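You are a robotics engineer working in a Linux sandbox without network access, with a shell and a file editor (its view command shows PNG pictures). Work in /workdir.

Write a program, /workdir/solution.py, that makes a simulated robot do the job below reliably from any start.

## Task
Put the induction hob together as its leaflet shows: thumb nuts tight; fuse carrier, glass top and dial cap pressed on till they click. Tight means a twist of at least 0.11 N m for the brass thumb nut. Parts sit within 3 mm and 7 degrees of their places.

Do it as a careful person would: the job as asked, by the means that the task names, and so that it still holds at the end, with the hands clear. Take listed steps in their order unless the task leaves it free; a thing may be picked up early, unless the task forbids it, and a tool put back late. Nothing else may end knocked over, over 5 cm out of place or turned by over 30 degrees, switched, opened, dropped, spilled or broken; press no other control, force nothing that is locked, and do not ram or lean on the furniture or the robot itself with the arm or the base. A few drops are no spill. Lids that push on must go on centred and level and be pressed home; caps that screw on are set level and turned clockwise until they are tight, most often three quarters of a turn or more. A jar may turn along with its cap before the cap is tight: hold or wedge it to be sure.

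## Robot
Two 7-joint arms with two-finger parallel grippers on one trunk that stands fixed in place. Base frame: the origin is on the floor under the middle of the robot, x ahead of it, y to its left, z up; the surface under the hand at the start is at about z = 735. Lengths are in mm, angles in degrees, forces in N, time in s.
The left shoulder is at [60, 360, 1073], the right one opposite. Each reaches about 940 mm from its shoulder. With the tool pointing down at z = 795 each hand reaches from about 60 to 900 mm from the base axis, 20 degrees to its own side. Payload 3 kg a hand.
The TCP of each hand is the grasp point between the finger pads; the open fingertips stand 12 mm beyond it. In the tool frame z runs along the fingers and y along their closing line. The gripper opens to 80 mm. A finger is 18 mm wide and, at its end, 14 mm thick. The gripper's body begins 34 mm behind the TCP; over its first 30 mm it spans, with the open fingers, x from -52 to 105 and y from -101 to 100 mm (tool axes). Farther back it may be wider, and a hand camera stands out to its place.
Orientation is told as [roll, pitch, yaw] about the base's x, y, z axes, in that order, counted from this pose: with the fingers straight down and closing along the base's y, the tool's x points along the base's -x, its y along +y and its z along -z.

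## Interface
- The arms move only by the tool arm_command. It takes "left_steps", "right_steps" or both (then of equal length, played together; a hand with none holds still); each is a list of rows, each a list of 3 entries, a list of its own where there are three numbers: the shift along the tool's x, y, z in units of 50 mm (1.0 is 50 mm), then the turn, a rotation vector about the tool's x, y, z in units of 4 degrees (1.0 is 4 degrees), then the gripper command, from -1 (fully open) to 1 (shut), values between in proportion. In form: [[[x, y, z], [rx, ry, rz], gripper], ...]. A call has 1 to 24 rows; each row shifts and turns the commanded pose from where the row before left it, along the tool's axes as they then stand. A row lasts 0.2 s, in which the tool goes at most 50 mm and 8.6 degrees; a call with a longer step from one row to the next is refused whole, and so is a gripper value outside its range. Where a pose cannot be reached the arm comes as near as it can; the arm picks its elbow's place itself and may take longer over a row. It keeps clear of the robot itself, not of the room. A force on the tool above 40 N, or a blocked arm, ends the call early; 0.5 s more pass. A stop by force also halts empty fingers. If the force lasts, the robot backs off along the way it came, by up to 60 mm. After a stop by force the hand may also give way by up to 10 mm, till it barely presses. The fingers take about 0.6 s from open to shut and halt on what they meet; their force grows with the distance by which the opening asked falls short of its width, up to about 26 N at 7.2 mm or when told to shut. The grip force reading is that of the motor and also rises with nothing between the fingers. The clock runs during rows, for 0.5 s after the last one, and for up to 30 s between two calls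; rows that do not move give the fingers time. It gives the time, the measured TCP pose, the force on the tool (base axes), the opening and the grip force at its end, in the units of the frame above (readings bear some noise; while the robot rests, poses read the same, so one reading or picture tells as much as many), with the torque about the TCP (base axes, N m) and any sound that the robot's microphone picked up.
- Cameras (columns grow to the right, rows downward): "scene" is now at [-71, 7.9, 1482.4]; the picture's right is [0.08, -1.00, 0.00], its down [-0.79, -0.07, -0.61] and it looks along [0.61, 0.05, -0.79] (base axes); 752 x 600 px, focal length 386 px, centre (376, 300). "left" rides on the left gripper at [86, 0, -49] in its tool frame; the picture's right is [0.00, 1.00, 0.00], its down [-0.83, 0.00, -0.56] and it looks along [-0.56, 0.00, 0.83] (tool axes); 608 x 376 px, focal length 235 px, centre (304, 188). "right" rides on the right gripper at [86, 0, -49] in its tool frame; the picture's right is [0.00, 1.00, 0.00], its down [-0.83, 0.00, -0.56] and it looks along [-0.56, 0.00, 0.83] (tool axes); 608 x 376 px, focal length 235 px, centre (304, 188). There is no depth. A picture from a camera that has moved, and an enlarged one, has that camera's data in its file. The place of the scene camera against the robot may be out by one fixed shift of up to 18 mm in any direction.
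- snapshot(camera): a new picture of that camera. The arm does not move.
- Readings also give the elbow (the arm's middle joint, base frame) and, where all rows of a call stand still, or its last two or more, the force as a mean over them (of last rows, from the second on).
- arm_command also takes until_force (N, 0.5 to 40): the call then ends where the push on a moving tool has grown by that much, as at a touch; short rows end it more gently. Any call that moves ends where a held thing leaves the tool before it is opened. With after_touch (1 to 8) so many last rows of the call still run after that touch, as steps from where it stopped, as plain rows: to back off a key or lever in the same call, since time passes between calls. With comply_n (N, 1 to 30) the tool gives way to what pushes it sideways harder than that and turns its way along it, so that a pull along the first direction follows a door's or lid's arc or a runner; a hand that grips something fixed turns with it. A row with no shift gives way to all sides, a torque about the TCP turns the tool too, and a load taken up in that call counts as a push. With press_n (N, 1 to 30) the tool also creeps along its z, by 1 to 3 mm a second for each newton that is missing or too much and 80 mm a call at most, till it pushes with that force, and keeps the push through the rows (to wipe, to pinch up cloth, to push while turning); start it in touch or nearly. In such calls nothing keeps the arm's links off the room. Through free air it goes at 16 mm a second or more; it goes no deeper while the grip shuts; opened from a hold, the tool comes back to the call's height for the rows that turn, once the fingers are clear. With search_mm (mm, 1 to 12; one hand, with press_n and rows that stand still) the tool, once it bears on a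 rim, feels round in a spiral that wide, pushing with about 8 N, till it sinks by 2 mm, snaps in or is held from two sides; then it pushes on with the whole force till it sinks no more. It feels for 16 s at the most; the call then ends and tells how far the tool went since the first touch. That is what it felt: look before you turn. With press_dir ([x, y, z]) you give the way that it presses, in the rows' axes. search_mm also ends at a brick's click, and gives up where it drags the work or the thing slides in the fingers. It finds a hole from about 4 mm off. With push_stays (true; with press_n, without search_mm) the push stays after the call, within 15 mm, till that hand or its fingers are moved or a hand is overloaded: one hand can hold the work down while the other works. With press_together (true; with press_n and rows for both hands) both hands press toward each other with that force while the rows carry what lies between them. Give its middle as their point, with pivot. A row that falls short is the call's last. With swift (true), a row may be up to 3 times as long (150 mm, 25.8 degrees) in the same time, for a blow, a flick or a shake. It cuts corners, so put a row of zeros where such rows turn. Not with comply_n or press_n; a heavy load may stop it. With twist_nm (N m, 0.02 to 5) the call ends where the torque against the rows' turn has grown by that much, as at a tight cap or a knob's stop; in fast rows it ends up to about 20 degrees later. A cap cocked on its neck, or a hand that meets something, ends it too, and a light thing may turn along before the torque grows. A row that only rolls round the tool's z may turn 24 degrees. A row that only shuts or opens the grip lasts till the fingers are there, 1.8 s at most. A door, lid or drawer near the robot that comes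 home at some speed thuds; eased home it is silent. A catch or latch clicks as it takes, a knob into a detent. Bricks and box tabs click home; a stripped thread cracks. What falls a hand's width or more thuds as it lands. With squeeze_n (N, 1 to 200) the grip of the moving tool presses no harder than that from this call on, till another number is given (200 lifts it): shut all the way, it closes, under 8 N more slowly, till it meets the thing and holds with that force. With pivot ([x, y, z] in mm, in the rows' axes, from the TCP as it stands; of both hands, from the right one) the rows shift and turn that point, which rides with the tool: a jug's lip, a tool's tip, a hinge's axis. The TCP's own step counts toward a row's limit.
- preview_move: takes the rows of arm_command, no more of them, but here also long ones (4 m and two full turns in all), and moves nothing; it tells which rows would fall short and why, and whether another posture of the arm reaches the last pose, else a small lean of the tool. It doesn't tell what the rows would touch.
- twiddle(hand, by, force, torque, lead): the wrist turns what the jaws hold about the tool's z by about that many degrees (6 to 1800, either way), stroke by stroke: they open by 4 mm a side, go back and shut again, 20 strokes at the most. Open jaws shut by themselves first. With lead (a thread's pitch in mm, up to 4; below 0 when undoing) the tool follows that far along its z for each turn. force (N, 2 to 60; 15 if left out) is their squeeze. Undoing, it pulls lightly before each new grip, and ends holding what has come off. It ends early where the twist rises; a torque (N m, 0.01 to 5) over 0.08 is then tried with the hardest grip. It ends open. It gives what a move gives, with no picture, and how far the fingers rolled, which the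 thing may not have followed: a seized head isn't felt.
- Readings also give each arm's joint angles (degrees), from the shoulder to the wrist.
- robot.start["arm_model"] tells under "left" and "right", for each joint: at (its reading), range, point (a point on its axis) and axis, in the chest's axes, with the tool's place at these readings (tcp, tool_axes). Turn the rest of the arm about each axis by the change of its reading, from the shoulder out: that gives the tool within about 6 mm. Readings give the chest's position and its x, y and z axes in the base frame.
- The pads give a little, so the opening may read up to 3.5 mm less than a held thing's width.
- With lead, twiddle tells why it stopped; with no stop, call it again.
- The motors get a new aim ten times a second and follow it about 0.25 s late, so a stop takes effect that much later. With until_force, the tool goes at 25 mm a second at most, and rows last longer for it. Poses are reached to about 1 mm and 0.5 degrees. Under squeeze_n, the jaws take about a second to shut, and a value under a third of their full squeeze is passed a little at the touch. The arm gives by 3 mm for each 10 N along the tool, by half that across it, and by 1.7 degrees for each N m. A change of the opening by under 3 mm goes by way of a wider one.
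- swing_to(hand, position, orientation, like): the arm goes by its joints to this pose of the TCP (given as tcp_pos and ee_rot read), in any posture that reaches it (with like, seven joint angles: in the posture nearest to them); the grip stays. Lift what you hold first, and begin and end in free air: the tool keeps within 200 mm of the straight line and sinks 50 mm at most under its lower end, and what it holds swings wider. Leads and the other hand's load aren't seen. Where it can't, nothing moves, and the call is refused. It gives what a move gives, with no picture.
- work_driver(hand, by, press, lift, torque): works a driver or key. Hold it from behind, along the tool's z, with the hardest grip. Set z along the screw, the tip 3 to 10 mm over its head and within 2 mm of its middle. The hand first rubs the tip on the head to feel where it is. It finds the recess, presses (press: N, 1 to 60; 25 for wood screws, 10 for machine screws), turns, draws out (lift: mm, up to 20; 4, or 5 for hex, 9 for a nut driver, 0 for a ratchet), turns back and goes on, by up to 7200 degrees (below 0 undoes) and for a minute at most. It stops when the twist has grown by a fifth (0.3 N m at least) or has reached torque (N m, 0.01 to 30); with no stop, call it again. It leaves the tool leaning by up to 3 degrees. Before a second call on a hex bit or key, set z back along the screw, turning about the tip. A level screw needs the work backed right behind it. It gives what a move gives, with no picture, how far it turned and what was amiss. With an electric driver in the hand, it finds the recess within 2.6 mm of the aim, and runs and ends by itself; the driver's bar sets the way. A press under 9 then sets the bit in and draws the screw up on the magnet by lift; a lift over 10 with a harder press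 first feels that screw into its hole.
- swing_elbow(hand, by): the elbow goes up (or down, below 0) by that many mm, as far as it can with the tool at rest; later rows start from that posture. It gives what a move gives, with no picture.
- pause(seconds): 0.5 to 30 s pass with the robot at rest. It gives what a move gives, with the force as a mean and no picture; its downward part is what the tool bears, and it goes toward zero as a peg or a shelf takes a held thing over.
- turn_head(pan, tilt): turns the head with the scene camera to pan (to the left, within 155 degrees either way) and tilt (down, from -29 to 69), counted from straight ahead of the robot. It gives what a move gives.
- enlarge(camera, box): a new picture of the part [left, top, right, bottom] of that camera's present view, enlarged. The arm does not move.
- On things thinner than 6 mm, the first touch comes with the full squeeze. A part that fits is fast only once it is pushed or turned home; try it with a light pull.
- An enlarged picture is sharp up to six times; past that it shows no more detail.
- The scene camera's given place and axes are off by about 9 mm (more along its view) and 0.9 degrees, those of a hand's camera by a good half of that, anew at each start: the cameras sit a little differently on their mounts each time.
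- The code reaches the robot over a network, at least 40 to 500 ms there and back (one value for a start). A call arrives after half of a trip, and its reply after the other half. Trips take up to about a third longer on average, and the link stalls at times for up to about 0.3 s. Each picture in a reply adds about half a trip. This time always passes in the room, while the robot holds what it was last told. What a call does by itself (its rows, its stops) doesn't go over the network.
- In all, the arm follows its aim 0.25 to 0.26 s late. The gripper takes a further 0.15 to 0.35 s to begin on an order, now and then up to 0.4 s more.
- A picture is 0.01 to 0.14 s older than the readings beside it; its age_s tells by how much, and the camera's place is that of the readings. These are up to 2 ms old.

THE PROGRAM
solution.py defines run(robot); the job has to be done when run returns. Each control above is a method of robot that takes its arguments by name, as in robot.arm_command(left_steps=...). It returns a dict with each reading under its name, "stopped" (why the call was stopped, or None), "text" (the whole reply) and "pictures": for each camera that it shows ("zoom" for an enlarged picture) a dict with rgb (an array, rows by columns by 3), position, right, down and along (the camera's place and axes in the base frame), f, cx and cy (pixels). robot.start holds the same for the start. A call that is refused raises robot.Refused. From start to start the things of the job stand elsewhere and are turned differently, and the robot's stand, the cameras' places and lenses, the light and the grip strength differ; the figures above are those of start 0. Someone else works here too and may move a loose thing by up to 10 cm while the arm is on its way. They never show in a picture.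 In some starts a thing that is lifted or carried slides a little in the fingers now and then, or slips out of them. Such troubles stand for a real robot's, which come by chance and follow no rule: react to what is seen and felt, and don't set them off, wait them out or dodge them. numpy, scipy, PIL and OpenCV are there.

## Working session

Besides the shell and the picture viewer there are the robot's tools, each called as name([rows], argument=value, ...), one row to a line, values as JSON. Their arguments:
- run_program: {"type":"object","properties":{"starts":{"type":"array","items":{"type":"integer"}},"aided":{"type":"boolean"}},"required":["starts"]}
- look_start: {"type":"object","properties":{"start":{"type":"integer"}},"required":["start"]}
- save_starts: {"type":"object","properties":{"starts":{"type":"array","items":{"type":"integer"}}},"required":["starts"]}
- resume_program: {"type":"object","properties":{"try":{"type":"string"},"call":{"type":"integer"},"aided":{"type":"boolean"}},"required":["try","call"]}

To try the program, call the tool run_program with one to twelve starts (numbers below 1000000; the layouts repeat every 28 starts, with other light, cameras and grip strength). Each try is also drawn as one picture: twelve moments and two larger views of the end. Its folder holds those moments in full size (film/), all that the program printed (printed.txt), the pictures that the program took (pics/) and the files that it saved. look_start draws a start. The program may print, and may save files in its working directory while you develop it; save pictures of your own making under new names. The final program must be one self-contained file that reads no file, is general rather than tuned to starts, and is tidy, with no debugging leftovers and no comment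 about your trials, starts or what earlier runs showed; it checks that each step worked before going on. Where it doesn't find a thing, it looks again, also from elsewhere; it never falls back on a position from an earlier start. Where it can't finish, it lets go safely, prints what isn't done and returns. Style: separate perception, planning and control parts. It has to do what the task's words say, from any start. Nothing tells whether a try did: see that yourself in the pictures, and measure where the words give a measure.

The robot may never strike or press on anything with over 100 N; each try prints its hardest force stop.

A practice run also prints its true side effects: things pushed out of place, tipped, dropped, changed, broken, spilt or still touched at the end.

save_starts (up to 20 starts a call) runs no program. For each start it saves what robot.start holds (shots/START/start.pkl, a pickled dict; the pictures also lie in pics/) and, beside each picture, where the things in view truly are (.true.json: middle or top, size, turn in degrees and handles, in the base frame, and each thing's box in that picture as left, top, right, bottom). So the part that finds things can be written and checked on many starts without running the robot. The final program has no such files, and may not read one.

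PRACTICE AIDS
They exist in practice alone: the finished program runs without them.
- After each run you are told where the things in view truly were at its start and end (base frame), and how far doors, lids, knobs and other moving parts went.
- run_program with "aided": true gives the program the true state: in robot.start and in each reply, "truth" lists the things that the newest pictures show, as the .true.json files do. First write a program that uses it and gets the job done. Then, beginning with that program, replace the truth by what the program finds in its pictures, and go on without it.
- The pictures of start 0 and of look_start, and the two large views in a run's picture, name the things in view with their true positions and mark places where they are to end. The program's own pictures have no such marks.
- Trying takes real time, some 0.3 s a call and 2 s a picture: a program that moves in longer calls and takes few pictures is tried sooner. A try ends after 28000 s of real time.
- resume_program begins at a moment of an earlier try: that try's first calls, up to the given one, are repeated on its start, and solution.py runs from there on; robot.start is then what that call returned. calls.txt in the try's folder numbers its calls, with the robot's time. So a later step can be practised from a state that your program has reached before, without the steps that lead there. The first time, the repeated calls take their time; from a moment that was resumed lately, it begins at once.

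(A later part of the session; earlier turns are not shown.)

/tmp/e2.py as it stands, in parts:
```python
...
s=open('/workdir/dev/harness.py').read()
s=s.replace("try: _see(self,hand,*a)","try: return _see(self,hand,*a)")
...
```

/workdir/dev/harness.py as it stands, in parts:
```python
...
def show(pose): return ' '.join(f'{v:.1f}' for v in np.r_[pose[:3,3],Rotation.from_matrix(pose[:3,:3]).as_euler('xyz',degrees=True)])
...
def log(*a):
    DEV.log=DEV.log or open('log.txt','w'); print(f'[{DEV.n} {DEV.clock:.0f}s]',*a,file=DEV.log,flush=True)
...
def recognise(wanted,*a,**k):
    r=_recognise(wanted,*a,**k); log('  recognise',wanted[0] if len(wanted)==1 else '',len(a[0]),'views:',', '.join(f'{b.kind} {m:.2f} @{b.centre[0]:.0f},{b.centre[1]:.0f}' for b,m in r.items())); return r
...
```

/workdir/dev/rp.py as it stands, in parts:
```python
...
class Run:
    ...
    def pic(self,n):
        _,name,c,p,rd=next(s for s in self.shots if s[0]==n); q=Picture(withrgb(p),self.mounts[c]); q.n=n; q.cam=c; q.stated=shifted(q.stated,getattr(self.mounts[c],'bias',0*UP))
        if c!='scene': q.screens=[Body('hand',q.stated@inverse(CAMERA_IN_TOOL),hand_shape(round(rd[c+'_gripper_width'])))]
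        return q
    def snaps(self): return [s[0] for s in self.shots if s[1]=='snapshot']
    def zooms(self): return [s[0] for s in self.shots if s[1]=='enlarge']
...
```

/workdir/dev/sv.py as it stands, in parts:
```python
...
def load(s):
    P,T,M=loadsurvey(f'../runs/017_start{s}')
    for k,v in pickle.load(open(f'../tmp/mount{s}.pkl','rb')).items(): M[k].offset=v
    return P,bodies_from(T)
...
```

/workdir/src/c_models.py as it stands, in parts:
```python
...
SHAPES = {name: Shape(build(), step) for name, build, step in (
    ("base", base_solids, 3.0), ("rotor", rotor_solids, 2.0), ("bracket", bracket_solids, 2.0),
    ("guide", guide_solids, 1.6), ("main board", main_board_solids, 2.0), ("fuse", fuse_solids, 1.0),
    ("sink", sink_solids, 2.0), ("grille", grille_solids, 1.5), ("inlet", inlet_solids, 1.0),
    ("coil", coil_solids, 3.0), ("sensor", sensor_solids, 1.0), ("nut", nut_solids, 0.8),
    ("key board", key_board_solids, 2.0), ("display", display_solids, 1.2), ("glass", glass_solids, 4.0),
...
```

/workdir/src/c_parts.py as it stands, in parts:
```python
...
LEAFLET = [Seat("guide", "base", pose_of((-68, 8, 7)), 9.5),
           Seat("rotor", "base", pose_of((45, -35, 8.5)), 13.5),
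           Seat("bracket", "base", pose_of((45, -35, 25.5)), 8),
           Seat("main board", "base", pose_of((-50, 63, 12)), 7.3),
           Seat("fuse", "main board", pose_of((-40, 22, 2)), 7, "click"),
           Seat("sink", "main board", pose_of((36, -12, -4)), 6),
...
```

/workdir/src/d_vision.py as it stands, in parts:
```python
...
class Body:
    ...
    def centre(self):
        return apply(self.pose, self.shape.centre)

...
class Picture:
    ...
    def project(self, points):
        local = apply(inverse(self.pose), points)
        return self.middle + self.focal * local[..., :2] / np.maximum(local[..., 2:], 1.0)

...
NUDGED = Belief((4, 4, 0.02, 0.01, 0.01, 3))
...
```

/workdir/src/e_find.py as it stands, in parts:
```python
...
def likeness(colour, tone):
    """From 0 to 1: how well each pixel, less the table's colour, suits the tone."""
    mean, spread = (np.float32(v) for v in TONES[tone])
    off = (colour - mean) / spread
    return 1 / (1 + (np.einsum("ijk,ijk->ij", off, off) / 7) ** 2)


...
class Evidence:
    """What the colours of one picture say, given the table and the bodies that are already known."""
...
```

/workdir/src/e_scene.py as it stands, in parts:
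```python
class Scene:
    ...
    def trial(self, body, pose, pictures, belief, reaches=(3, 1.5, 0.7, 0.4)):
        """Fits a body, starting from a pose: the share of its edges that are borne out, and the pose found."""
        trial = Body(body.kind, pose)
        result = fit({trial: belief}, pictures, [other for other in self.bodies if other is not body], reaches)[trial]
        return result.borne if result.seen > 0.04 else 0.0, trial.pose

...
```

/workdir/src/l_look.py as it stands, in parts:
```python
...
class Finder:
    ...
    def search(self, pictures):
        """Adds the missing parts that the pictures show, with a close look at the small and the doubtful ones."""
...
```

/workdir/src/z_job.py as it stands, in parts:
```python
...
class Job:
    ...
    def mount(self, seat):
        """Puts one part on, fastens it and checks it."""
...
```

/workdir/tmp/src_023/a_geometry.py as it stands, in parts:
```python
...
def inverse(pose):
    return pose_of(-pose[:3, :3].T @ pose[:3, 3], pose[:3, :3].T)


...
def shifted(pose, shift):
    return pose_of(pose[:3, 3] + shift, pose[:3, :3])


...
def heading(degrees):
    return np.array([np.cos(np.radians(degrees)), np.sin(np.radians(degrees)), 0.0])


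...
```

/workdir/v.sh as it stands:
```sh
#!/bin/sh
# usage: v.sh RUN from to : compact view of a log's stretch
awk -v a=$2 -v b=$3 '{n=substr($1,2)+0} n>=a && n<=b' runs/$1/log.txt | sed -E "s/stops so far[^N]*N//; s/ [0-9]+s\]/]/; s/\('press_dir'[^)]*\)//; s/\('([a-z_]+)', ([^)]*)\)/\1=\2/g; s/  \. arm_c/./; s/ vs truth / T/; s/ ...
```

View /workdir/tmp/o.png

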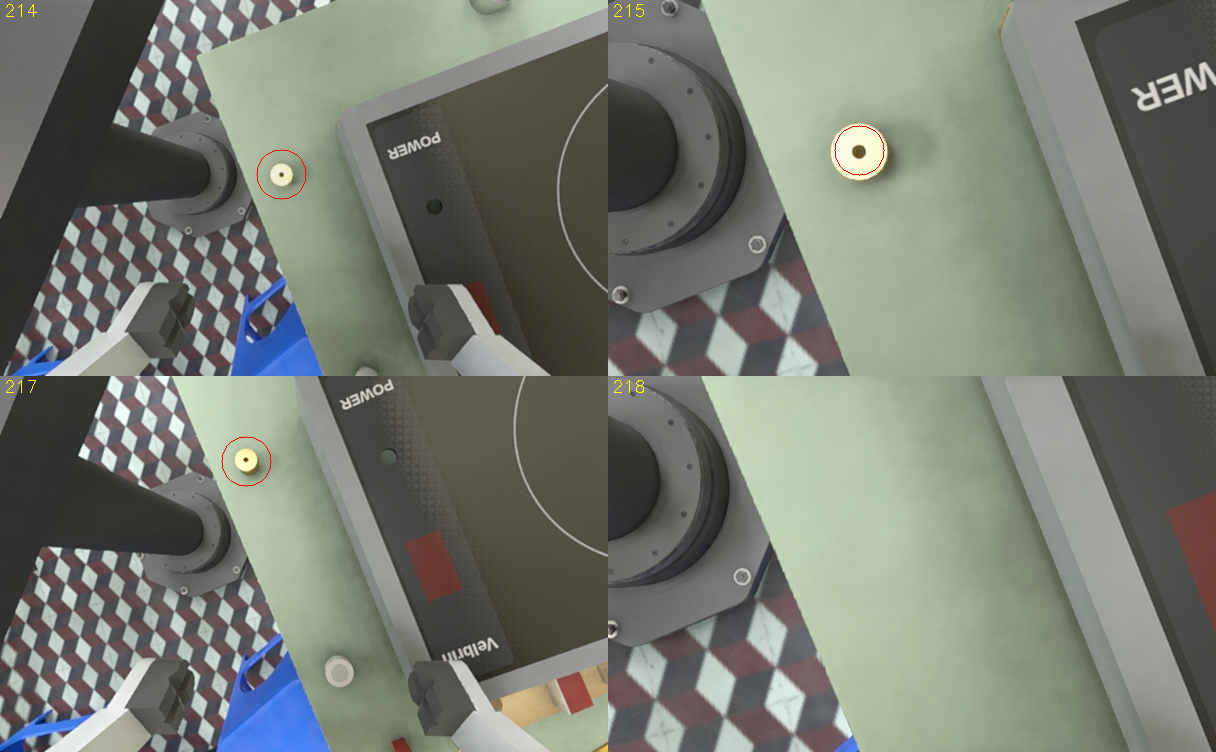

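```bash
cd /workdir; cat > tmp/a3.py <<'E'
exec(open('/workdir/dev/rp.py').read())
R=Run('024_start36'); sc=R.scene
for n in (214,215,217):
    p=R.pic(n); u=p.project(np.array([366+5,118,747.])).astype(int); e=Evidence(p,sc.table)
    print(n,p.rgb[u[1],u[0]],e.colour[u[1],u[0]],p.mount.table,likeness(e.colour,'brass')[u[1],u[0]], e.on_table[u[1],u[0]])
    print({b.kind:(round(m,2),b.centre.round()) for b,m in recognise(['nut','sensor'],[e],[],sc.floor,least=.1).items()})
print(SHAPES['nut'].tones,{k:s.tones for k,s in SHAPES.items()})
E
python3 tmp/a3.py
```

```text
214 [235 233 179] [ 0.13 -0.04  0.46] [-0.12 -0.21  5.03] 0.42570788 True
{'sensor': (np.float64(0.12), array([401., 158., 803.]))}
215 [252 250 201] [ 0.12 -0.    0.5 ] [-0.12 -0.21  5.06] 0.37220803 True
{'sensor': (np.float64(0.12), array([404., 175., 744.]))}
217 [255 255 161] [ 0.12 -0.24  0.44] [-0.12 -0.2   5.14] 0.5665898 True
{'nut': (np.float64(0.17), array([653.,  15., 744.]))}
['brass'] {'base': ['dark', 'metal', 'white'], 'rotor': ['grey'], 'bracket': ['dark', 'white'], 'guide': ['white'], 'main board': ['copper', 'dark', 'white', 'wood', 'yellow'], 'fuse': ['red', 'white'], 'sink': ['metal'], 'grille': ['grey'], 'inlet': ['brass', 'grey'], 'coil': ['copper', 'dark'], 'sensor': ['metal', 'white'], 'nut': ['brass'], 'key board': ['green', 'metal', 'white'], 'display': ['metal', 'red', 'white'], 'glass': ['glass', 'grey', 'red'], 'cap': ['metal'], 'rack': ['wood'], 'rest': ['wood'], 'leaflet': ['print', 'white'], 'column': ['white'], 'ring': ['glass']}
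```

```bash
cd /workdir; cat > tmp/a4.py <<'E'
import re,glob,collections,numpy as np
D=collections.defaultdict(list)
for f in glob.glob('runs/024_*/log.txt'):
    first=False
    for l in open(f):
        if '] grasp' in l: first=True
        m=re.search(r'held ([a-z ]+) ([0-9.]+)(\S*) d',l)
        if m and first: D[m[1]].append(float(m[2])); first=False
for k,v in D.items(): print(k,len(v),' '.join(f'{x*100:.0f}' for x in sorted(v)))
E
python3 tmp/a4.py; cat dev/slid.py; python3 dev/slid.py 024 | head -60
```

```text
nut 37 0 84 89 90 91 91 92 92 92 93 94 94 94 94 94 95 95 95 95 95 95 96 96 96 96 96 96 96 96 96 96 97 97 97 97 97 99
base 10 42 48 70 72 76 77 77 78 81 82
guide 8 89 90 91 94 94 95 97 97
rotor 9 60 62 62 63 63 66 67 68 70
bracket 8 86 88 88 88 89 89 89 91
main board 8 74 77 78 79 79 81 82 83
fuse 15 48 50 71 73 92 93 96 97 98 98 98 98 98 98 99
sink 18 0 60 88 89 90 91 93 93 93 93 93 93 93 95 95 95 96 97
grille 9 86 87 88 90 91 92 92 92 95
inlet 12 66 81 81 82 84 85 87 88 89 89 89 91
coil 12 28 80 82 83 84 84 84 84 88 88 90 91
sensor 10 59 82 83 85 88 89 89 91 91 93
key board 8 86 87 87 89 91 93 93 95
display 10 88 93 94 95 95 96 96 97 98 98
cap 6 65 75 76 80 82 85
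import sys,re,glob
for f in sorted(glob.glob(f'/workdir/runs/{sys.argv[1]}_start*/log.txt')):
    out=[];last=''
    for l in open(f):
        m=re.match(r'\[(\d+) (\d+)s\]\s+held ([a-z ]+) (\S+) d (.*) w',l)
        if m:
            d=[float(v) for v in m[5].split()]
            if max(map(abs,d[:3]))>2.2 or max(map(abs,d[3:]))>5: out.append(f'{m[1]}{m[3][:4]}({d[0]:.0f},{d[2]:.0f},{d[4]:.0f}°{"g" if last=="g" else ""})')
            last=''
        if '] grasp' in l: last='g'
        m=re.match(r'\[(\d+).*TROUBLE the ([a-z ]+) is not.*check_load',l)
        if m: out.append(f'{m[1]}DROP-{m[2]}')
    print(f.split('/')[-2][4:],*out)
start28 295guid(-1,-2,-1°g) 435fuse(3,2,-0°g) 811disp(2,1,0°g)
start31
start34 458fuse(-3,-0,-1°g) 468fuse(4,-0,14°) 494fuse(4,2,29°g) 548fuse(2,1,17°g) 566fuse(2,-2,15°)
start35 196DROP-base 564DROP-coil 771key (0,4,0°)
start36
start37 326roto(-1,5,-0°) 437fuse(2,2,18°g) 448fuse(4,-1,17°) 519sink(0,2,-1°) 580inle(-2,-3,-0°g) 613DROP-coil 987cap(-0,4,0°g) 991cap(1,3,-1°)
start39 203main(-1,4,-3°) 288sink(0,3,0°) 424DROP-coil
start41
start42 467DROP-sink 528DROP-sink 667DROP-coil
start44 299roto(1,4,1°) 425sink(0,7,1°) 587coil(2,5,-0°g) 615DROP-sensor
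```

```bash
cd /workdir; grep -n "lower -> False" runs/024_start35/log.txt runs/024_start44/log.txt| cut -c1-120; N='held' ./v.sh 024_start35 262 300 | head -40; grep -h "fit base" runs/024_start{28,35,39}/log.txt | awk '{print $5}' | cut -c1-4 | sort -n | awk '{a[NR]=$1} END{for(i=0;i<=10;i++) printf "%s ", a[int(1+(NR-1)*i/10)]; print NR}'
```

```text
runs/024_start35/log.txt:122:[247 550s] lower -> False 1.1 of 9.5 xy [-5.   0.9]
runs/024_start35/log.txt:129:[256 564s] lower -> False 1.2 of 9.5 xy [-2.9 -1.8]
runs/024_start35/log.txt:136:[267 579s] lower -> False 1.3 of 9.5 xy [ 0.4 -0.8]
runs/024_start35/log.txt:468:[821 1939s] lower -> False 1.3 of 5.8 xy [1.9 0. ]
runs/024_start44/log.txt:303:[555 1017s] lower -> False -0.4 of 14 xy [0.8 5.4]
[264] . until_force=4 r z 831.4 F [-0.2, 0.0, -0.2] w 3.5 TOUCH
[267] fit base 0.75 d -1.2 -0.1 0.0 -0.0 0.0 0.0
[267] lower -> False 1.3 of 9.5 xy [ 0.4 -0.8]
[270] fit base 0.76 d -0.0 0.0 0.0 -0.0 0.0 -0.1
[273] . until_force=4 r z 831.5 F [-0.2, -0.1, 0.2] w 3.5 TOUCH
[276] fit base 0.70 d -1.2 -0.8 0.0 -0.0 0.0 0.1
[277] . press_n=8 r z 822.2 F [-2.0, -2.7, 7.5] w 3.5 
[277] lower -> True 1.3 of 9.5 xy [-0.5 0.3]
[282] fit base 0.78 d 0.1 0.5 0.0 0.0 0.0 -0.0
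[282] fit guide 0.95/0.95/0.76 d 0.6 -0.4 1.4 -0.4 0.1 0.3
[282] error -> guide 1.6 mm 0.5 deg T[-1.1 -0.9 2. ] yaw 0.4
[282] press guide 7
[285] . until_force=4 r z 840.3 F [0.6, -0.3, -0.4] w 0.0 TOUCH
[286] . press_n=7 r z 840.1 F [-0.8, -0.1, 6.4] w 0.0 
[290] fit base 0.77 d 0.1 0.1 0.0 -0.0 0.0 0.1
[290] fit guide 0.92/0.92/0.88 d 0.5 -0.3 1.5 -0.6 0.2 0.1
[290] error -> guide 1.6 mm 0.7 deg T[-1.1 -0.1 2.2] yaw 0.3
[290] STATE 00guid
[290] mount -> None
[294] fit rotor 0.74 d 0.2 -0.2 -0.1 0.0 0.0 0.3
[294] fit rotor 0.74 d 0.1 -0.0 -0.0 0.0 0.0 0.0
[294] grasp rotor left lean 0 skew 0 handle 30 open 42 T[0.9 0.2 0. ] yaw -0.3
[297] . until_force=6 l z 757.4 F [-0.6, -0.3, -0.4] w 42.0 
0.54 0.73 0.77 0.79 0.81 0.82 0.83 0.84 0.85 0.86 0.89 198
```

```bash
cd /workdir; ./v.sh 024_start35 228 268; cat > tmp/a5.py <<'E'
exec(open('/workdir/dev/rp.py').read())
R=Run('024_start35','s_base.json'); sc=R.scene; base=sc.first('base'); p0=base.pose
print(show(p0))
for n in [n for n in R.snaps() if 232<n<290]:
    pics=[R.pic(n)]+([R.pic(n+1)] if n+1 in R.zooms() else [])
    sc.bodies=[b for b in sc.bodies if b.kind!='guide']
    out=[]
    for reaches in ((3,1.5,.7,.4),(7,3.5,1.5,.7,.4)):
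        t=time.time(); b,p=sc.trial(base,p0,pics,NUDGED,reaches); out.append((round(b,2),show(inverse(p0)@p)[[0,1,5]],round(time.time()-t,2)))
    print(n,*out)
E
python3 tmp/a5.py
```

```text
[229] held guide 0.94 d -0.1 0.2 -2.2 -0.3 -0.2 0.0 w 3.5
[234] held guide 0.94 d 0.6 0.0 -0.7 0.0 0.1 -0.1 w 3.5
[234] fit base 0.78 d 0.3 -0.1 0.0 0.0 0.0 -0.1
[239] held guide 0.96 d 0.4 -0.1 -0.2 0.1 0.3 0.0 w 3.5
[239] fit base 0.73 d -0.3 -0.2 0.0 0.0 0.0 0.1
[244] . until_force=4 r z 830.2 F [-0.5, -0.5, 0.9] w 3.5 TOUCH
[245] . press_n=8 search_mm=3 r z 822.3 F [-2.6, 4.3, 8.1] w 3.4 the right tool went since the first touch: [-4.5, 1.8, -0.2]
[247] held guide 0.94 d 0.3 0.0 -0.4 -0.1 0.7 -0.1 w 3.4
[247] fit base 0.60 d -0.2 -1.7 0.0 -0.0 0.0 1.2
[247] lower -> False 1.1 of 9.5 xy [-5. 0.9]
[250] held guide 0.97 d 0.3 0.0 -0.1 0.1 0.1 0.1 w 3.4
[250] fit base 0.65 d 1.6 2.2 0.0 -0.0 0.0 0.2
[253] . until_force=4 r z 832.6 F [-0.1, 0.0, 0.5] w 3.5 TOUCH
[254] . press_n=8 search_mm=3 r z 822.3 F [-0.6, 0.0, 0.2] w 3.5 stopped in row 6 (right hand): it sank and bears again, or is held from two
[256] held guide 0.95 d 0.1 -0.1 -0.1 0.2 0.3 -0.1 w 3.5
[256] fit base 0.63 d -0.1 -0.5 0.0 -0.0 0.0 -0.3
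[256] lower -> False 1.2 of 9.5 xy [-2.9 -1.8]
[259] held guide 0.96 d 0.2 -0.0 -0.0 0.1 0.1 0.0 w 3.5
[259] fit base 0.81 d 2.2 -1.4 -0.0 -0.0 0.0 -0.5
[264] . until_force=4 r z 831.4 F [-0.2, 0.0, -0.2] w 3.5 TOUCH
[265] . press_n=8 search_mm=3 r z 822.2 F [-0.4, 0.3, -0.8] w 3.5 stopped in row 6 (right hand): it sank and bears again, or is held from tw
[267] held guide 0.96 d 0.1 -0.0 -0.2 0.1 0.1 -0.0 w 3.5
[267] fit base 0.75 d -1.2 -0.1 0.0 -0.0 0.0 0.0
[267] lower -> False 1.3 of 9.5 xy [ 0.4 -0.8]
[ 460.36   98.91  794.     -0.     -0.   -136.6 ]
233 (np.float64(0.73), array([ 0.28, -0.06, -0.09]), 0.3) (np.float64(0.73), array([ 0.28, -0.06, -0.09]), 0.38)
238 (np.float64(0.67), array([ 0.02, -0.27, -0.02]), 0.29) (np.float64(0.67), array([ 0.02, -0.26, -0.02]), 0.36)
246 (np.float64(0.6), array([-0.37, -2.01,  1.04]), 0.24) (np.float64(0.65), array([ 1.95, -3.85,  1.21]), 0.35)
249 (np.float64(0.61), array([ 0.52, -0.59,  1.19]), 0.3) (np.float64(0.59), array([ 3.14, -1.56,  0.55]), 0.36)
255 (np.float64(0.58), array([ 0.76, -0.94,  0.85]), 0.29) (np.float64(0.59), array([ 3.21, -2.14,  0.66]), 0.36)
258 (np.float64(0.63), array([1.7 , 0.13, 1.38]), 0.33) (np.float64(0.74), array([ 3.37, -1.64,  0.6 ]), 0.32)
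266 (np.float64(0.63), array([-0.51, -0.8 ,  1.29]), 0.31) (np.float64(0.67), array([ 2.17, -1.77,  0.63]), 0.26)
269 (np.float64(0.6), array([ 0.46, -0.01,  1.34]), 0.29) (np.float64(0.65), array([ 2.1 , -1.8 ,  0.56]), 0.38)
275 (np.float64(0.62), array([-1.16, -0.72,  1.18]), 0.21) (np.float64(0.61), array([ 0.92, -2.64,  0.71]), 0.39)
281 (np.float64(0.72), array([ 1.08, -2.01,  0.74]), 0.25) (np.float64(0.73), array([ 1.08, -2.02,  0.74]), 0.36)
289 (np.float64(0.72), array([ 1.11, -1.93,  0.78]), 0.29) (np.float64(0.72), array([ 1.11, -1.93,  0.78]), 0.32)
```

```bash
cd /workdir; cat dev/seats.py; python3 dev/seats.py 024 | cut -c1-220
```

```text
import re,sys,glob,collections
D=collections.defaultdict(list)
for f in sorted(glob.glob(f'/workdir/runs/{sys.argv[1]}_start*/log.txt')):
    s=re.search(r'start(\d+)',f)[1]; kind=None; srch=''; 
    for l in open(f):
        m=re.search(r'grasp ([a-z ]+?) (left|right) lean (\d+)',l)
        if m: kind=m[1]; tag=m[2][0]+m[3]
        if 'search_mm' in l: srch='S'
        m=re.search(r'lower -> (\w+) (\S+) of \S+ xy \[(.*)\]',l)
        if m:
            xy=[float(v) for v in m[3].split()]; D[kind].append(f"{s}{tag}:{'' if m[1]=='True' else 'X'}{srch}{m[2]}"+(f"({xy[0]:.0f},{xy[1]:.0f})" if max(map(abs,xy))>1 else '')); srch=''
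for k,v in D.items(): print(k,*v)
guide 28l28:S1.2(2,0) 31r0:0.7 34r19:0.7 35r10:XS1.1(-5,1) 35r10:XS1.2(-3,-2) 35r10:XS1.3 35r10:S1.3 36l28:0.6 37r19:0.4 39r10:0.4 42r28:-0.5
rotor 28r0:-0.6 31r10:-0.2 34l0:S-0.2 35l0:-0.7 36l0:0.1 37r0:-0.8 39l10:-0.1 42l0:-0.5 44l0:0.0
bracket 28l0:-0.1 34l0:-0.3 35l0:-0.2 36l0:-0.1 37l0:-0.3 39l0:-0.2 42l0:-0.6 44l0:0.1
main board 28r0:S0.2 34l0:0.1 35r0:1.0 36r0:-0.0 37l0:S-0.2(-2,3) 39r0:0.2 42r0:0.0 44r0:1.1
fuse 28r10:S-1.1 35l0:S-0.6 36l0:S-0.3 39r0:S-0.4 42l0:-0.3 44r0:S0.4
sink 28l0:2.8 35r19:3.4(-1,-1) 36l0:2.3 37r0:0.8 39r0:-1.2 42l0:1.6 44l0:1.6
grille 28r28:S0.9(-3,0) 31r0:XS-0.6(-1,2) 31r0:S-0.5(-1,2) 35r0:S-0.3 36l0:S-0.0 37r10:-0.3 39r10:-0.3 42l28:-0.3 44r19:0.1
inlet 28r19:0.6 31l0:S-0.0 35r10:1.1 36r0:0.3 37l0:S0.5 39l0:-0.1 42l0:S0.3 44r0:0.7
coil 28l10:-0.1 31r0:-0.1 35l0:-0.3 37r0:0.3 39l0:-0.2 44l28:XS-0.4(1,5) 44l28:5.2 44r0:S-0.6
sensor 28l0:0.4 31l0:0.4 35r0:1.3 37r0:0.6(0,-1) 39r0:0.4
nut 28r0:3.6 28l0:3.8 28r0:4.1(0,-1) 31r0:3.7 31r0:3.9 35l0:3.6 35r0:4.0 35r0:4.4 36l0:4.0 36l0:4.0 37l0:4.2 37l0:S4.1 37r0:3.9 39l0:4.1 39l0:4.1 39l0:3.9 42r0:3.8 42l0:4.0 42r0:4.1 44r0:4.5 44l0:4.4 44r0:4.7
key board 28r0:S-0.0(-1,2) 31r0:0.4 35r0:1.0 36r0:-0.2 37r0:0.1 39r0:-0.1 42r0:0.1 44r0:S1.3(2,-1)
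display 28r0:S2.1(-2,-1) 31l0:XS0.8(-1,2) 31l0:XS0.9(-1,2) 31l0:XS0.7(0,2) 31l0:0.7 35r0:XS1.3(2,0) 35r0:S1.4(0,-2) 36r0:-0.1 37r0:2.4 39r0:S0.1 42r0:S0.3 44l0:3.2
cap 28r0:S-0.9(0,2) 35r0:-0.2(1,1) 37l0:-1.1(1,-2) 39r0:-0.7(2,0) 42r0:-1.9(2,0) 44r0:-0.4
```

```bash
cd /workdir; cat > dev/offs.py <<'E'
exec(open('/workdir/dev/core.py').read())
import re,collections
D=collections.defaultdict(list)
for f in sorted(f for r in sys.argv[1:] for f in glob.glob(f'/workdir/runs/{r}_start*/log.txt')):
    last=None
    for l in open(f):
        m=re.search(r'\]   fit ([a-z ]+) (\S+/\S+) d (.*)',l)
        if m: last=m[1],[float(v) for v in m[3].split()]
        m=re.search(r'STATE (\d\d.*)',l)
        if m and last:
            seat=LEAFLET[int(m[1][:2])]; d=json.load(open(os.path.dirname(f)+f'/s_{m[1]}.json')); k=dict(map(tuple,d['parts']))[int(m[1][:2])]
            b=d['bodies'][k]
            if last[0]!=seat.kind or b[2] is None: continue
            rel=inverse(np.array(d['bodies'][b[2]][1]))@np.array(b[1]); v=last[1]
            D[int(m[1][:2])].append(np.r_[rel[:3,:3]@v[:3],rel[:3,:3]@v[3:]])
for k in sorted(D):
    a=np.array(D[k]); print(f'{LEAFLET[k].kind:10s}',len(a),np.median(a,0).round(1),'sd',a.std(0).round(1))
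E
python3 dev/offs.py 024; sed -n 1,179p src/c_models.py
```

```text
guide      8 [ 0.  -0.4  0.4 -0.5  0.2  0.2] sd [0.4 0.2 0.6 0.2 0.3 0.3]
rotor      9 [-0.3 -0.3  0.1  0.2 -0.  -0.2] sd [0.3 0.4 0.4 0.3 0.2 0.5]
bracket    8 [0.1 0.1 0.2 0.1 0.  0. ] sd [0.4 0.3 0.2 0.1 0.4 0.1]
main board 8 [ 0.1  0.   0.4  0.4 -0.1  0. ] sd [0.5 0.2 0.4 0.2 0.1 0.1]
fuse       6 [ 0.1 -0.   0.3  0.5  0.1 -0.2] sd [0.1 0.2 0.4 1.  0.4 0.4]
sink       7 [ 0.2  0.1  0.1  0.1 -0.  -0.1] sd [0.3 0.2 0.3 0.  0.1 0.3]
grille     8 [-0.  -0.4  0.  -0.4 -0.4 -0. ] sd [0.2 0.4 0.3 0.3 0.5 0.1]
inlet      8 [-0.3  0.5 -0.1  2.6  0.8 -0.2] sd [0.7 0.2 0.5 0.2 0.8 0.1]
coil       6 [ 0.   0.1 -0.1 -0.4  0.   0. ] sd [0.4 0.7 0.1 0.3 0.3 0.1]
sensor     5 [ 0.   0.1  0.7 -0.1  0.4 -0. ] sd [0.2 0.3 0.4 0.5 0.9 0. ]
nut        7 [ 0.   0.2 -0.1 -0.2 -0.1  0. ] sd [0.2 0.2 0.5 0.3 0.4 0. ]
nut        8 [-0.   0.   0.2 -0.2  0.3 -0. ] sd [0.1 0.3 0.4 0.3 0.4 0. ]
nut        7 [ 0.2 -0.   0.2 -0.4 -0.   0. ] sd [0.2 0.2 0.4 0.4 0.4 0. ]
key board  8 [ 0.1  0.1  0.7 -0.  -0.1  0. ] sd [0.4 0.4 0.5 0.1 0.3 0.2]
display    8 [-0.2 -0.1  0.6  0.2 -0.1 -0. ] sd [0.7 0.4 0.5 0.3 0.6 0.5]
cap        6 [-0.6  0.5 -0.6  0.2  0.1  0. ] sd [0.6 0.3 0.3 1.3 0.8 0.1]

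COIL_AT = np.array([-28.0, 0.0])
EARS = (25.0, 180.0, -70.0)
STUDS = [COIL_AT + 92 * heading(angle)[:2] for angle in EARS]


def base_solids():
    wall = dict(tone="dark", bevel=0.8)
    solids = [box(-146, 146, -108, 108, 4, 7, **wall),
              box(-146, 146, -108, -105, 7, 44, **wall), box(143, 146, -105, 105, 7, 44, **wall),
              box(-146, 56.8, 105, 108, 7, 44, **wall), box(83.2, 146, 105, 108, 7, 44, **wall),
              box(56.8, 83.2, 105, 108, 7, 16, **wall),
              box(-146, -143, -105, -90.2, 7, 44, **wall), box(-146, -143, -19.8, 105, 7, 44, **wall),
              box(-146, -143, -90.2, -19.8, 7, 11.5, **wall),
              rod(0, 0, 60, 0, 4, "dark"), rod(45, -35, 1.2, 8.5, 22, "metal"), rod(45, -35, 6, 7, 8.5, "dark"),
              disc(45, -35, 48, 19, "dark"), disc(45, -35, 45.4, 19, "dark")]
    for x, y in STUDS:
        solids += [rod(x, y, 6.2, 7, 38, "dark"), rod(x, y, 2, 38, 52, "white", 1.0)]
    for y in (-72, 60):
        solids += [box(108, 134, y - 5, y + 5, 7, 44, "dark"), rod(121, y, 2.1, 44, 52, "white", 1.5)]
    for x in (-11, 101):
        solids += [box(x - 5, x + 5, -44, -26, 7, 25.5, "dark"), rod(x, -35, 2.1, 25.5, 33.5, "white", 1.5)]
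    for x in (-44, -92):
        solids.append(rod(x, 6, 2.1, 7, 16.5, "white", 1.5))
    for x, y, pin in ((-119, 35, True), (19, 91, True), (19, 35, False), (-119, 91, False)):
        solids += [rod(x, y, 4.5, 7, 12, "dark")] + [rod(x, y, 2.1, 12, 19.3, "white", 1.5)] * pin
    return solids


def rotor_solids():
    solids = [rod(0, 0, 15, 0, 16, "grey"), disc(0, 0, 2.3, 16)]
    for k, side in itertools.product(range(7), (1, -1)):
        frame = pose_of((0, 0, 4.5), turn("z", k * 360 / 7) @ turn("x", 25) @ turn("z", 11 * side))
        solids.append(box(14, 42.5, -7 * side, 1.4 * side, -0.5, 0.5, "grey", 0, frame))
    return solids


def bracket_solids():
    return [box(-63, 63, -10, 10, 0, 4, "dark"), rod(0, 0, 17, 0, 12, "dark", 1.2), disc(0, 0, 13, 12.2, "white"),
            disc(-56, 0, 2.5, 4), disc(56, 0, 2.5, 4)]


def guide_solids():
    return [box(-36, 36, -9, 9, 0, 3, "white"), box(-36, 36, 5, 9, 3, 27, "white"),
            disc(-24, -2, 2.5, 3), disc(24, -2, 2.5, 3)]


def main_board_solids():
    return [box(-75, 75, -35, 35, 0, 2, "yellow", 0), box(-32.5, 1, -22.5, -5, 2, 23.2, "dark", 1.2),
            box(17.2, 51, 15.7, 28.2, 2, 19.5, "dark", 1.2), box(-61.7, -43.5, -20, -4, 2, 16, "wood", 1.0),
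            rod(-38, -28, 4, 2, 13, "dark"), rod(-3.6, 19.6, 11.5, 2, 9.2, "copper", 4),
            box(-58.5, -21.5, 12.4, 15.5, 2, 9, "white"), box(-58.5, -21.5, 28.5, 31.6, 2, 9, "white"),
            box(-58.5, -55.5, 15.5, 28.5, 2, 9, "white"), box(-24.5, -21.5, 15.5, 28.5, 2, 9, "white"),
            disc(69, 28, 3.1, 2), disc(-69, -28, 3.1, 2), disc(16, -12, 2.4, 2), disc(56, -12, 2.4, 2)]


def fuse_solids():
    return [box(-15, 15, -6, 6, 0, 19, "red", 0.8), patch(-10, 10, -2, 2, 19.2, "white")]


def sink_solids():
    solids = [box(-28, 28, -17, 17, 6, 11, "metal"), rod(-20, 0, 1.8, 0, 6, "metal"), rod(20, 0, 1.8, 0, 6, "metal")]
    return solids + [box(x - 1.15, x + 1.15, -17, 17, 11, 28, "metal") for x in np.linspace(-26.9, 26.9, 8)]


def grille_solids():
    return [box(-1.9, 1.9, -34.6, 34.6, 0, 24, "grey")] + [
        box(1.9 * sx, 6 * sx, 30 * sy, 40 * sy, 0, 24, "grey", 0.8) for sx in (1, -1) for sy in (1, -1)]


def inlet_solids():
    return [box(-16.6, 16.6, -11.5, 4.5, 0, 20, "grey", 0.8), box(-12.7, 12.7, 4.5, 8.3, 0, 20, "grey"),
            box(-16.6, 16.6, 8.3, 11.5, 0, 20, "grey", 0.8),
            box(-7.4, -6.6, -8.2, -3.2, 20, 21.5, "brass", 0), box(6.6, 7.4, -8.2, -3.2, 20, 21.5, "brass", 0)]


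def coil_solids():
    solids = [rod(0, 0, 78, 0, 8, "dark", 0.5), disc(0, 0, 74.8, 8, "copper"),
              rod(0, 0, 17, 8, 17, "dark"), disc(0, 0, 7.5, 17)]
    for angle in EARS:
        solids += [box(76, 101, -8, 8, 0, 4, "dark", frame=flat_pose(0, 0, 0, angle)),
                   disc(*92 * heading(angle)[:2], 2.4, 4)]
    return solids + [box(17, 75, -6.3, 6.3, 8, 8.3, "dark", 0, flat_pose(0, 0, 0, 60 * k)) for k in range(6)]


def sensor_solids():
    return [rod(0, 0, 11, 9, 16.4, "white"), rod(0, 0, 7, 2.6, 9, "white"), rod(0, 0, 5.8, 0, 2.6, "white"),
            disc(0, 0, 6.9, 17, "metal")]


def nut_solids():
    return [rod(0, 0, 9, 0, 12, "brass"), disc(0, 0, 2.3, 12)]


def key_board_solids():
    return [box(-17, 17, -85, 85, 0, 2, "green", 0), box(-8, 8, -18, 2, 2, 13, "white", 0.8),
            box(-8, 8, -50, -34, 2, 13, "metal"), rod(0, -42, 3, 13, 34.5, "metal", 1.5),
            disc(0, 60, 3, 2), disc(0, -72, 3, 2), disc(0, 44, 1.7, 2), disc(0, 16, 1.7, 2)]


def display_solids():
    return [box(-9.8, 9.8, -18.8, 18.8, 5.8, 18, "white", 0.3), patch(-9.5, 9.5, -18.5, 18.5, 18, "red"),
            rod(0, -14, 1.2, 0, 5.8, "metal"), rod(0, 14, 1.2, 0, 5.8, "metal")]


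def glass_solids():
    return [box(-156.2, 156.2, -118.1, 118.1, 0, 31, "grey", 0.5), patch(-143, 143, -105, 105, 31, "glass"),
            disc(121, -42, 4.7, 31), patch(110, 132, 10.5, 48.7, 31, "red"), disc(-28, 0, 82.6, 31, "glass")]


def cap_solids():
    return [rod(0, 0, 16.2, 0, 14.6, "metal", 0.3), rod(0, 0, 14.5, 14.6, 16.2, "metal")]


def rack_solids():
    return [box(-95, 95, -25, 25, 0, 10, "wood", 0.6), disc(54.5, 0, 7.5, 10), disc(-1, -14, 1.8, 10), disc(-1, 14, 1.8, 10)]


def rest_solids():
    return [box(x - 10, x + 10, -122, 122, 0, 28, "wood") for x in (-80, 80)] + [box(-70, 70, -14, 14, 0, 9, "wood")]


def leaflet_solids():
    """The leaning sheet and its foot; x runs along the lower edge and y to the back."""
    return [box(-210, 210, -1, 1, 0, 298, "print", 0, pose_of((0, -95.5, 0), turn("x", -28))),
            box(-210, 210, -90, 96.5, 0, 2, "white", 0)]


def column_solids():
    """The robot's arm up to its shoulder."""
    return [rod(0, 0, 100, 0, 420, "white")]


def ring_solids():
    """The ring printed on the glass: an edge with no other near it."""
    return [rod(-28, 0, 82.6, 30.7, 31.1, "glass")]


def gripper_solids(opening):
    """The hand in its tool frame: body, cable box, camera and its arm, then the two fingers."""
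    solids = [box(-21, 21, -102, 102, -112, -35, "white"), box(-53, -21, -17, 17, -82, -43, "dark"),
              box(-17, 17, -20, 20, -31, 0, "dark", frame=pose_of((86, 0, -54), turn("y", -34))),
              box(20, 85, -8, 8, -100, -68, "dark")]
    for side in (1, -1):
        inner = side * opening / 2
        slant = pose_of((0, inner + side * 10.5, -6), turn("x", side * 31))
        solids += [box(-9, 9, inner, inner + side * 14, -6, 12.2, "dark"),
                   box(-10, 10, -4, 4, -22, 0, "white", frame=slant),
                   box(-10.5, 10.5, inner + side * 10, inner + side * 27, -35, -23, "white")]
    return solids


SHAPES = {name: Shape(build(), step) for name, build, step in (
    ("base", base_solids, 3.0), ("rotor", rotor_solids, 2.0), ("bracket", bracket_solids, 2.0),
    ("guide", guide_solids, 1.6), ("main board", main_board_solids, 2.0), ("fuse", fuse_solids, 1.0),
    ("sink", sink_solids, 2.0), ("grille", grille_solids, 1.5), ("inlet", inlet_solids, 1.0),
    ("coil", coil_solids, 3.0), ("sensor", sensor_solids, 1.0), ("nut", nut_solids, 0.8),
    ("key board", key_board_solids, 2.0), ("display", display_solids, 1.2), ("glass", glass_solids, 4.0),
    ("cap", cap_solids, 1.2), ("rack", rack_solids, 3.0),
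    ("rest", rest_solids, 4.0), ("leaflet", leaflet_solids, 8.0), ("column", column_solids, 30.0),
    ("ring", ring_solids, 4.0))}

# The least turn about its upright axis that leaves a thing as it was; 0 for round things.
SYMMETRY = {"rotor": 360 / 7, "bracket": 180, "fuse": 180, "sink": 180, "grille": 180, "display": 180, "rest": 180,
            "sensor": 0, "nut": 0, "cap": 0}


@functools.lru_cache(maxsize=None)
def hand_shape(opening):
    return Shape(gripper_solids(opening)[4:], 2.0)


@functools.lru_cache(maxsize=None)
def hand_points(opening):
    """Points over the hand: dense on the fingers, sparse on the rest."""
    clouds = [np.vstack([solid.corners, solid.edges(step)[0], solid.skin(step)[0]])
              for solid in gripper_solids(opening) for step in [3.0 if solid.half.max() < 15 else 7.0]]
    points = np.vstack(clouds)
    return points[points[:, 2] > -100]
```

```bash
cd /workdir; cat > tmp/a5.py <<'E'
exec(open('/workdir/dev/rp.py').read())
R=Run('024_start35','s_base.json'); sc=R.scene; base=sc.first('base'); p0=base.pose
sc.bodies=[b for b in sc.bodies if b.kind!='guide']
for n in (246,249,255,266):
    pics=[R.pic(n)]+([R.pic(n+1)] if n+1 in R.zooms() else [])
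    for name,P,reaches,starts in (('wide',pics,(10,5,2.5,1.2,.5),[p0]),('whole',pics[:1],(8,4,2,1),[p0]),('4',pics,(3,1.5,.7,.4),[shifted(p0,4*heading(a)) for a in range(0,360,90)]),('6',pics,(3,1.5,.7,.4),[shifted(p0,4*heading(a)) for a in range(0,360,60)]),('rep',pics,(4,3,3,2,2,1.5,.7,.4),[p0])):
        t=time.time(); out=[sc.trial(base,s,P,NUDGED,reaches) for s in starts]; b,p=max(out,key=lambda o:o[0])
        b2,p2=sc.trial(base,p,pics,NUDGED)
        print(n,name,round(b,2),show(inverse(p0)@p)[[0,1,5]],round(b2,2),show(inverse(p0)@p2)[[0,1,5]],round(time.time()-t,2))
E
python3 tmp/a5.py
```

```text
246 wide 0.68 [ 1.99 -3.81  1.19] 0.69 [ 1.96 -3.83  1.21] 0.54
246 whole 0.7 [ 2.12 -3.65  1.21] 0.7 [ 1.97 -3.83  1.21] 0.4
246 4 0.65 [ 1.96 -3.83  1.2 ] 0.68 [ 1.96 -3.83  1.21] 1.16
246 6 0.65 [ 1.96 -3.83  1.2 ] 0.68 [ 1.96 -3.83  1.21] 1.62
246 rep 0.61 [-0.72 -2.75  1.97] 0.61 [-0.75 -2.81  1.97] 0.7
249 wide 0.58 [ 3.17 -1.56  0.55] 0.6 [ 3.15 -1.56  0.55] 0.55
249 whole 0.68 [ 3.19 -1.53  0.6 ] 0.6 [ 3.16 -1.55  0.55] 0.35
249 4 0.61 [ 0.32 -1.09  1.13] 0.6 [ 0.46 -0.68  1.2 ] 1.13
249 6 0.6 [ 0.81 -2.92  0.54] 0.59 [ 3.15 -1.57  0.55] 1.64
249 rep 0.59 [ 3.14 -1.57  0.55] 0.6 [ 3.15 -1.56  0.55] 0.74
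255 wide 0.61 [ 3.25 -2.09  0.64] 0.62 [ 3.22 -2.13  0.66] 0.52
255 whole 0.65 [ 3.35 -1.94  0.67] 0.63 [ 3.23 -2.12  0.66] 0.36
255 4 0.59 [ 3.21 -2.14  0.66] 0.61 [ 3.22 -2.13  0.66] 1.13
255 6 0.61 [ 3.32 -1.94  0.6 ] 0.61 [ 3.22 -2.13  0.66] 1.23
255 rep 0.6 [ 3.23 -2.06  0.66] 0.61 [ 3.22 -2.13  0.66] 0.53
266 wide 0.68 [ 2.19 -1.75  0.63] 0.68 [ 2.16 -1.77  0.64] 0.55
266 whole 0.69 [ 2.3  -1.63  0.63] 0.69 [ 2.17 -1.77  0.63] 0.35
266 4 0.66 [ 2.17 -1.77  0.63] 0.68 [ 2.17 -1.77  0.63] 1.15
266 6 0.68 [ 2.13 -1.83  0.64] 0.68 [ 2.17 -1.77  0.63] 1.59
266 rep 0.66 [ 2.17 -1.77  0.63] 0.68 [ 2.17 -1.77  0.63] 0.68
```

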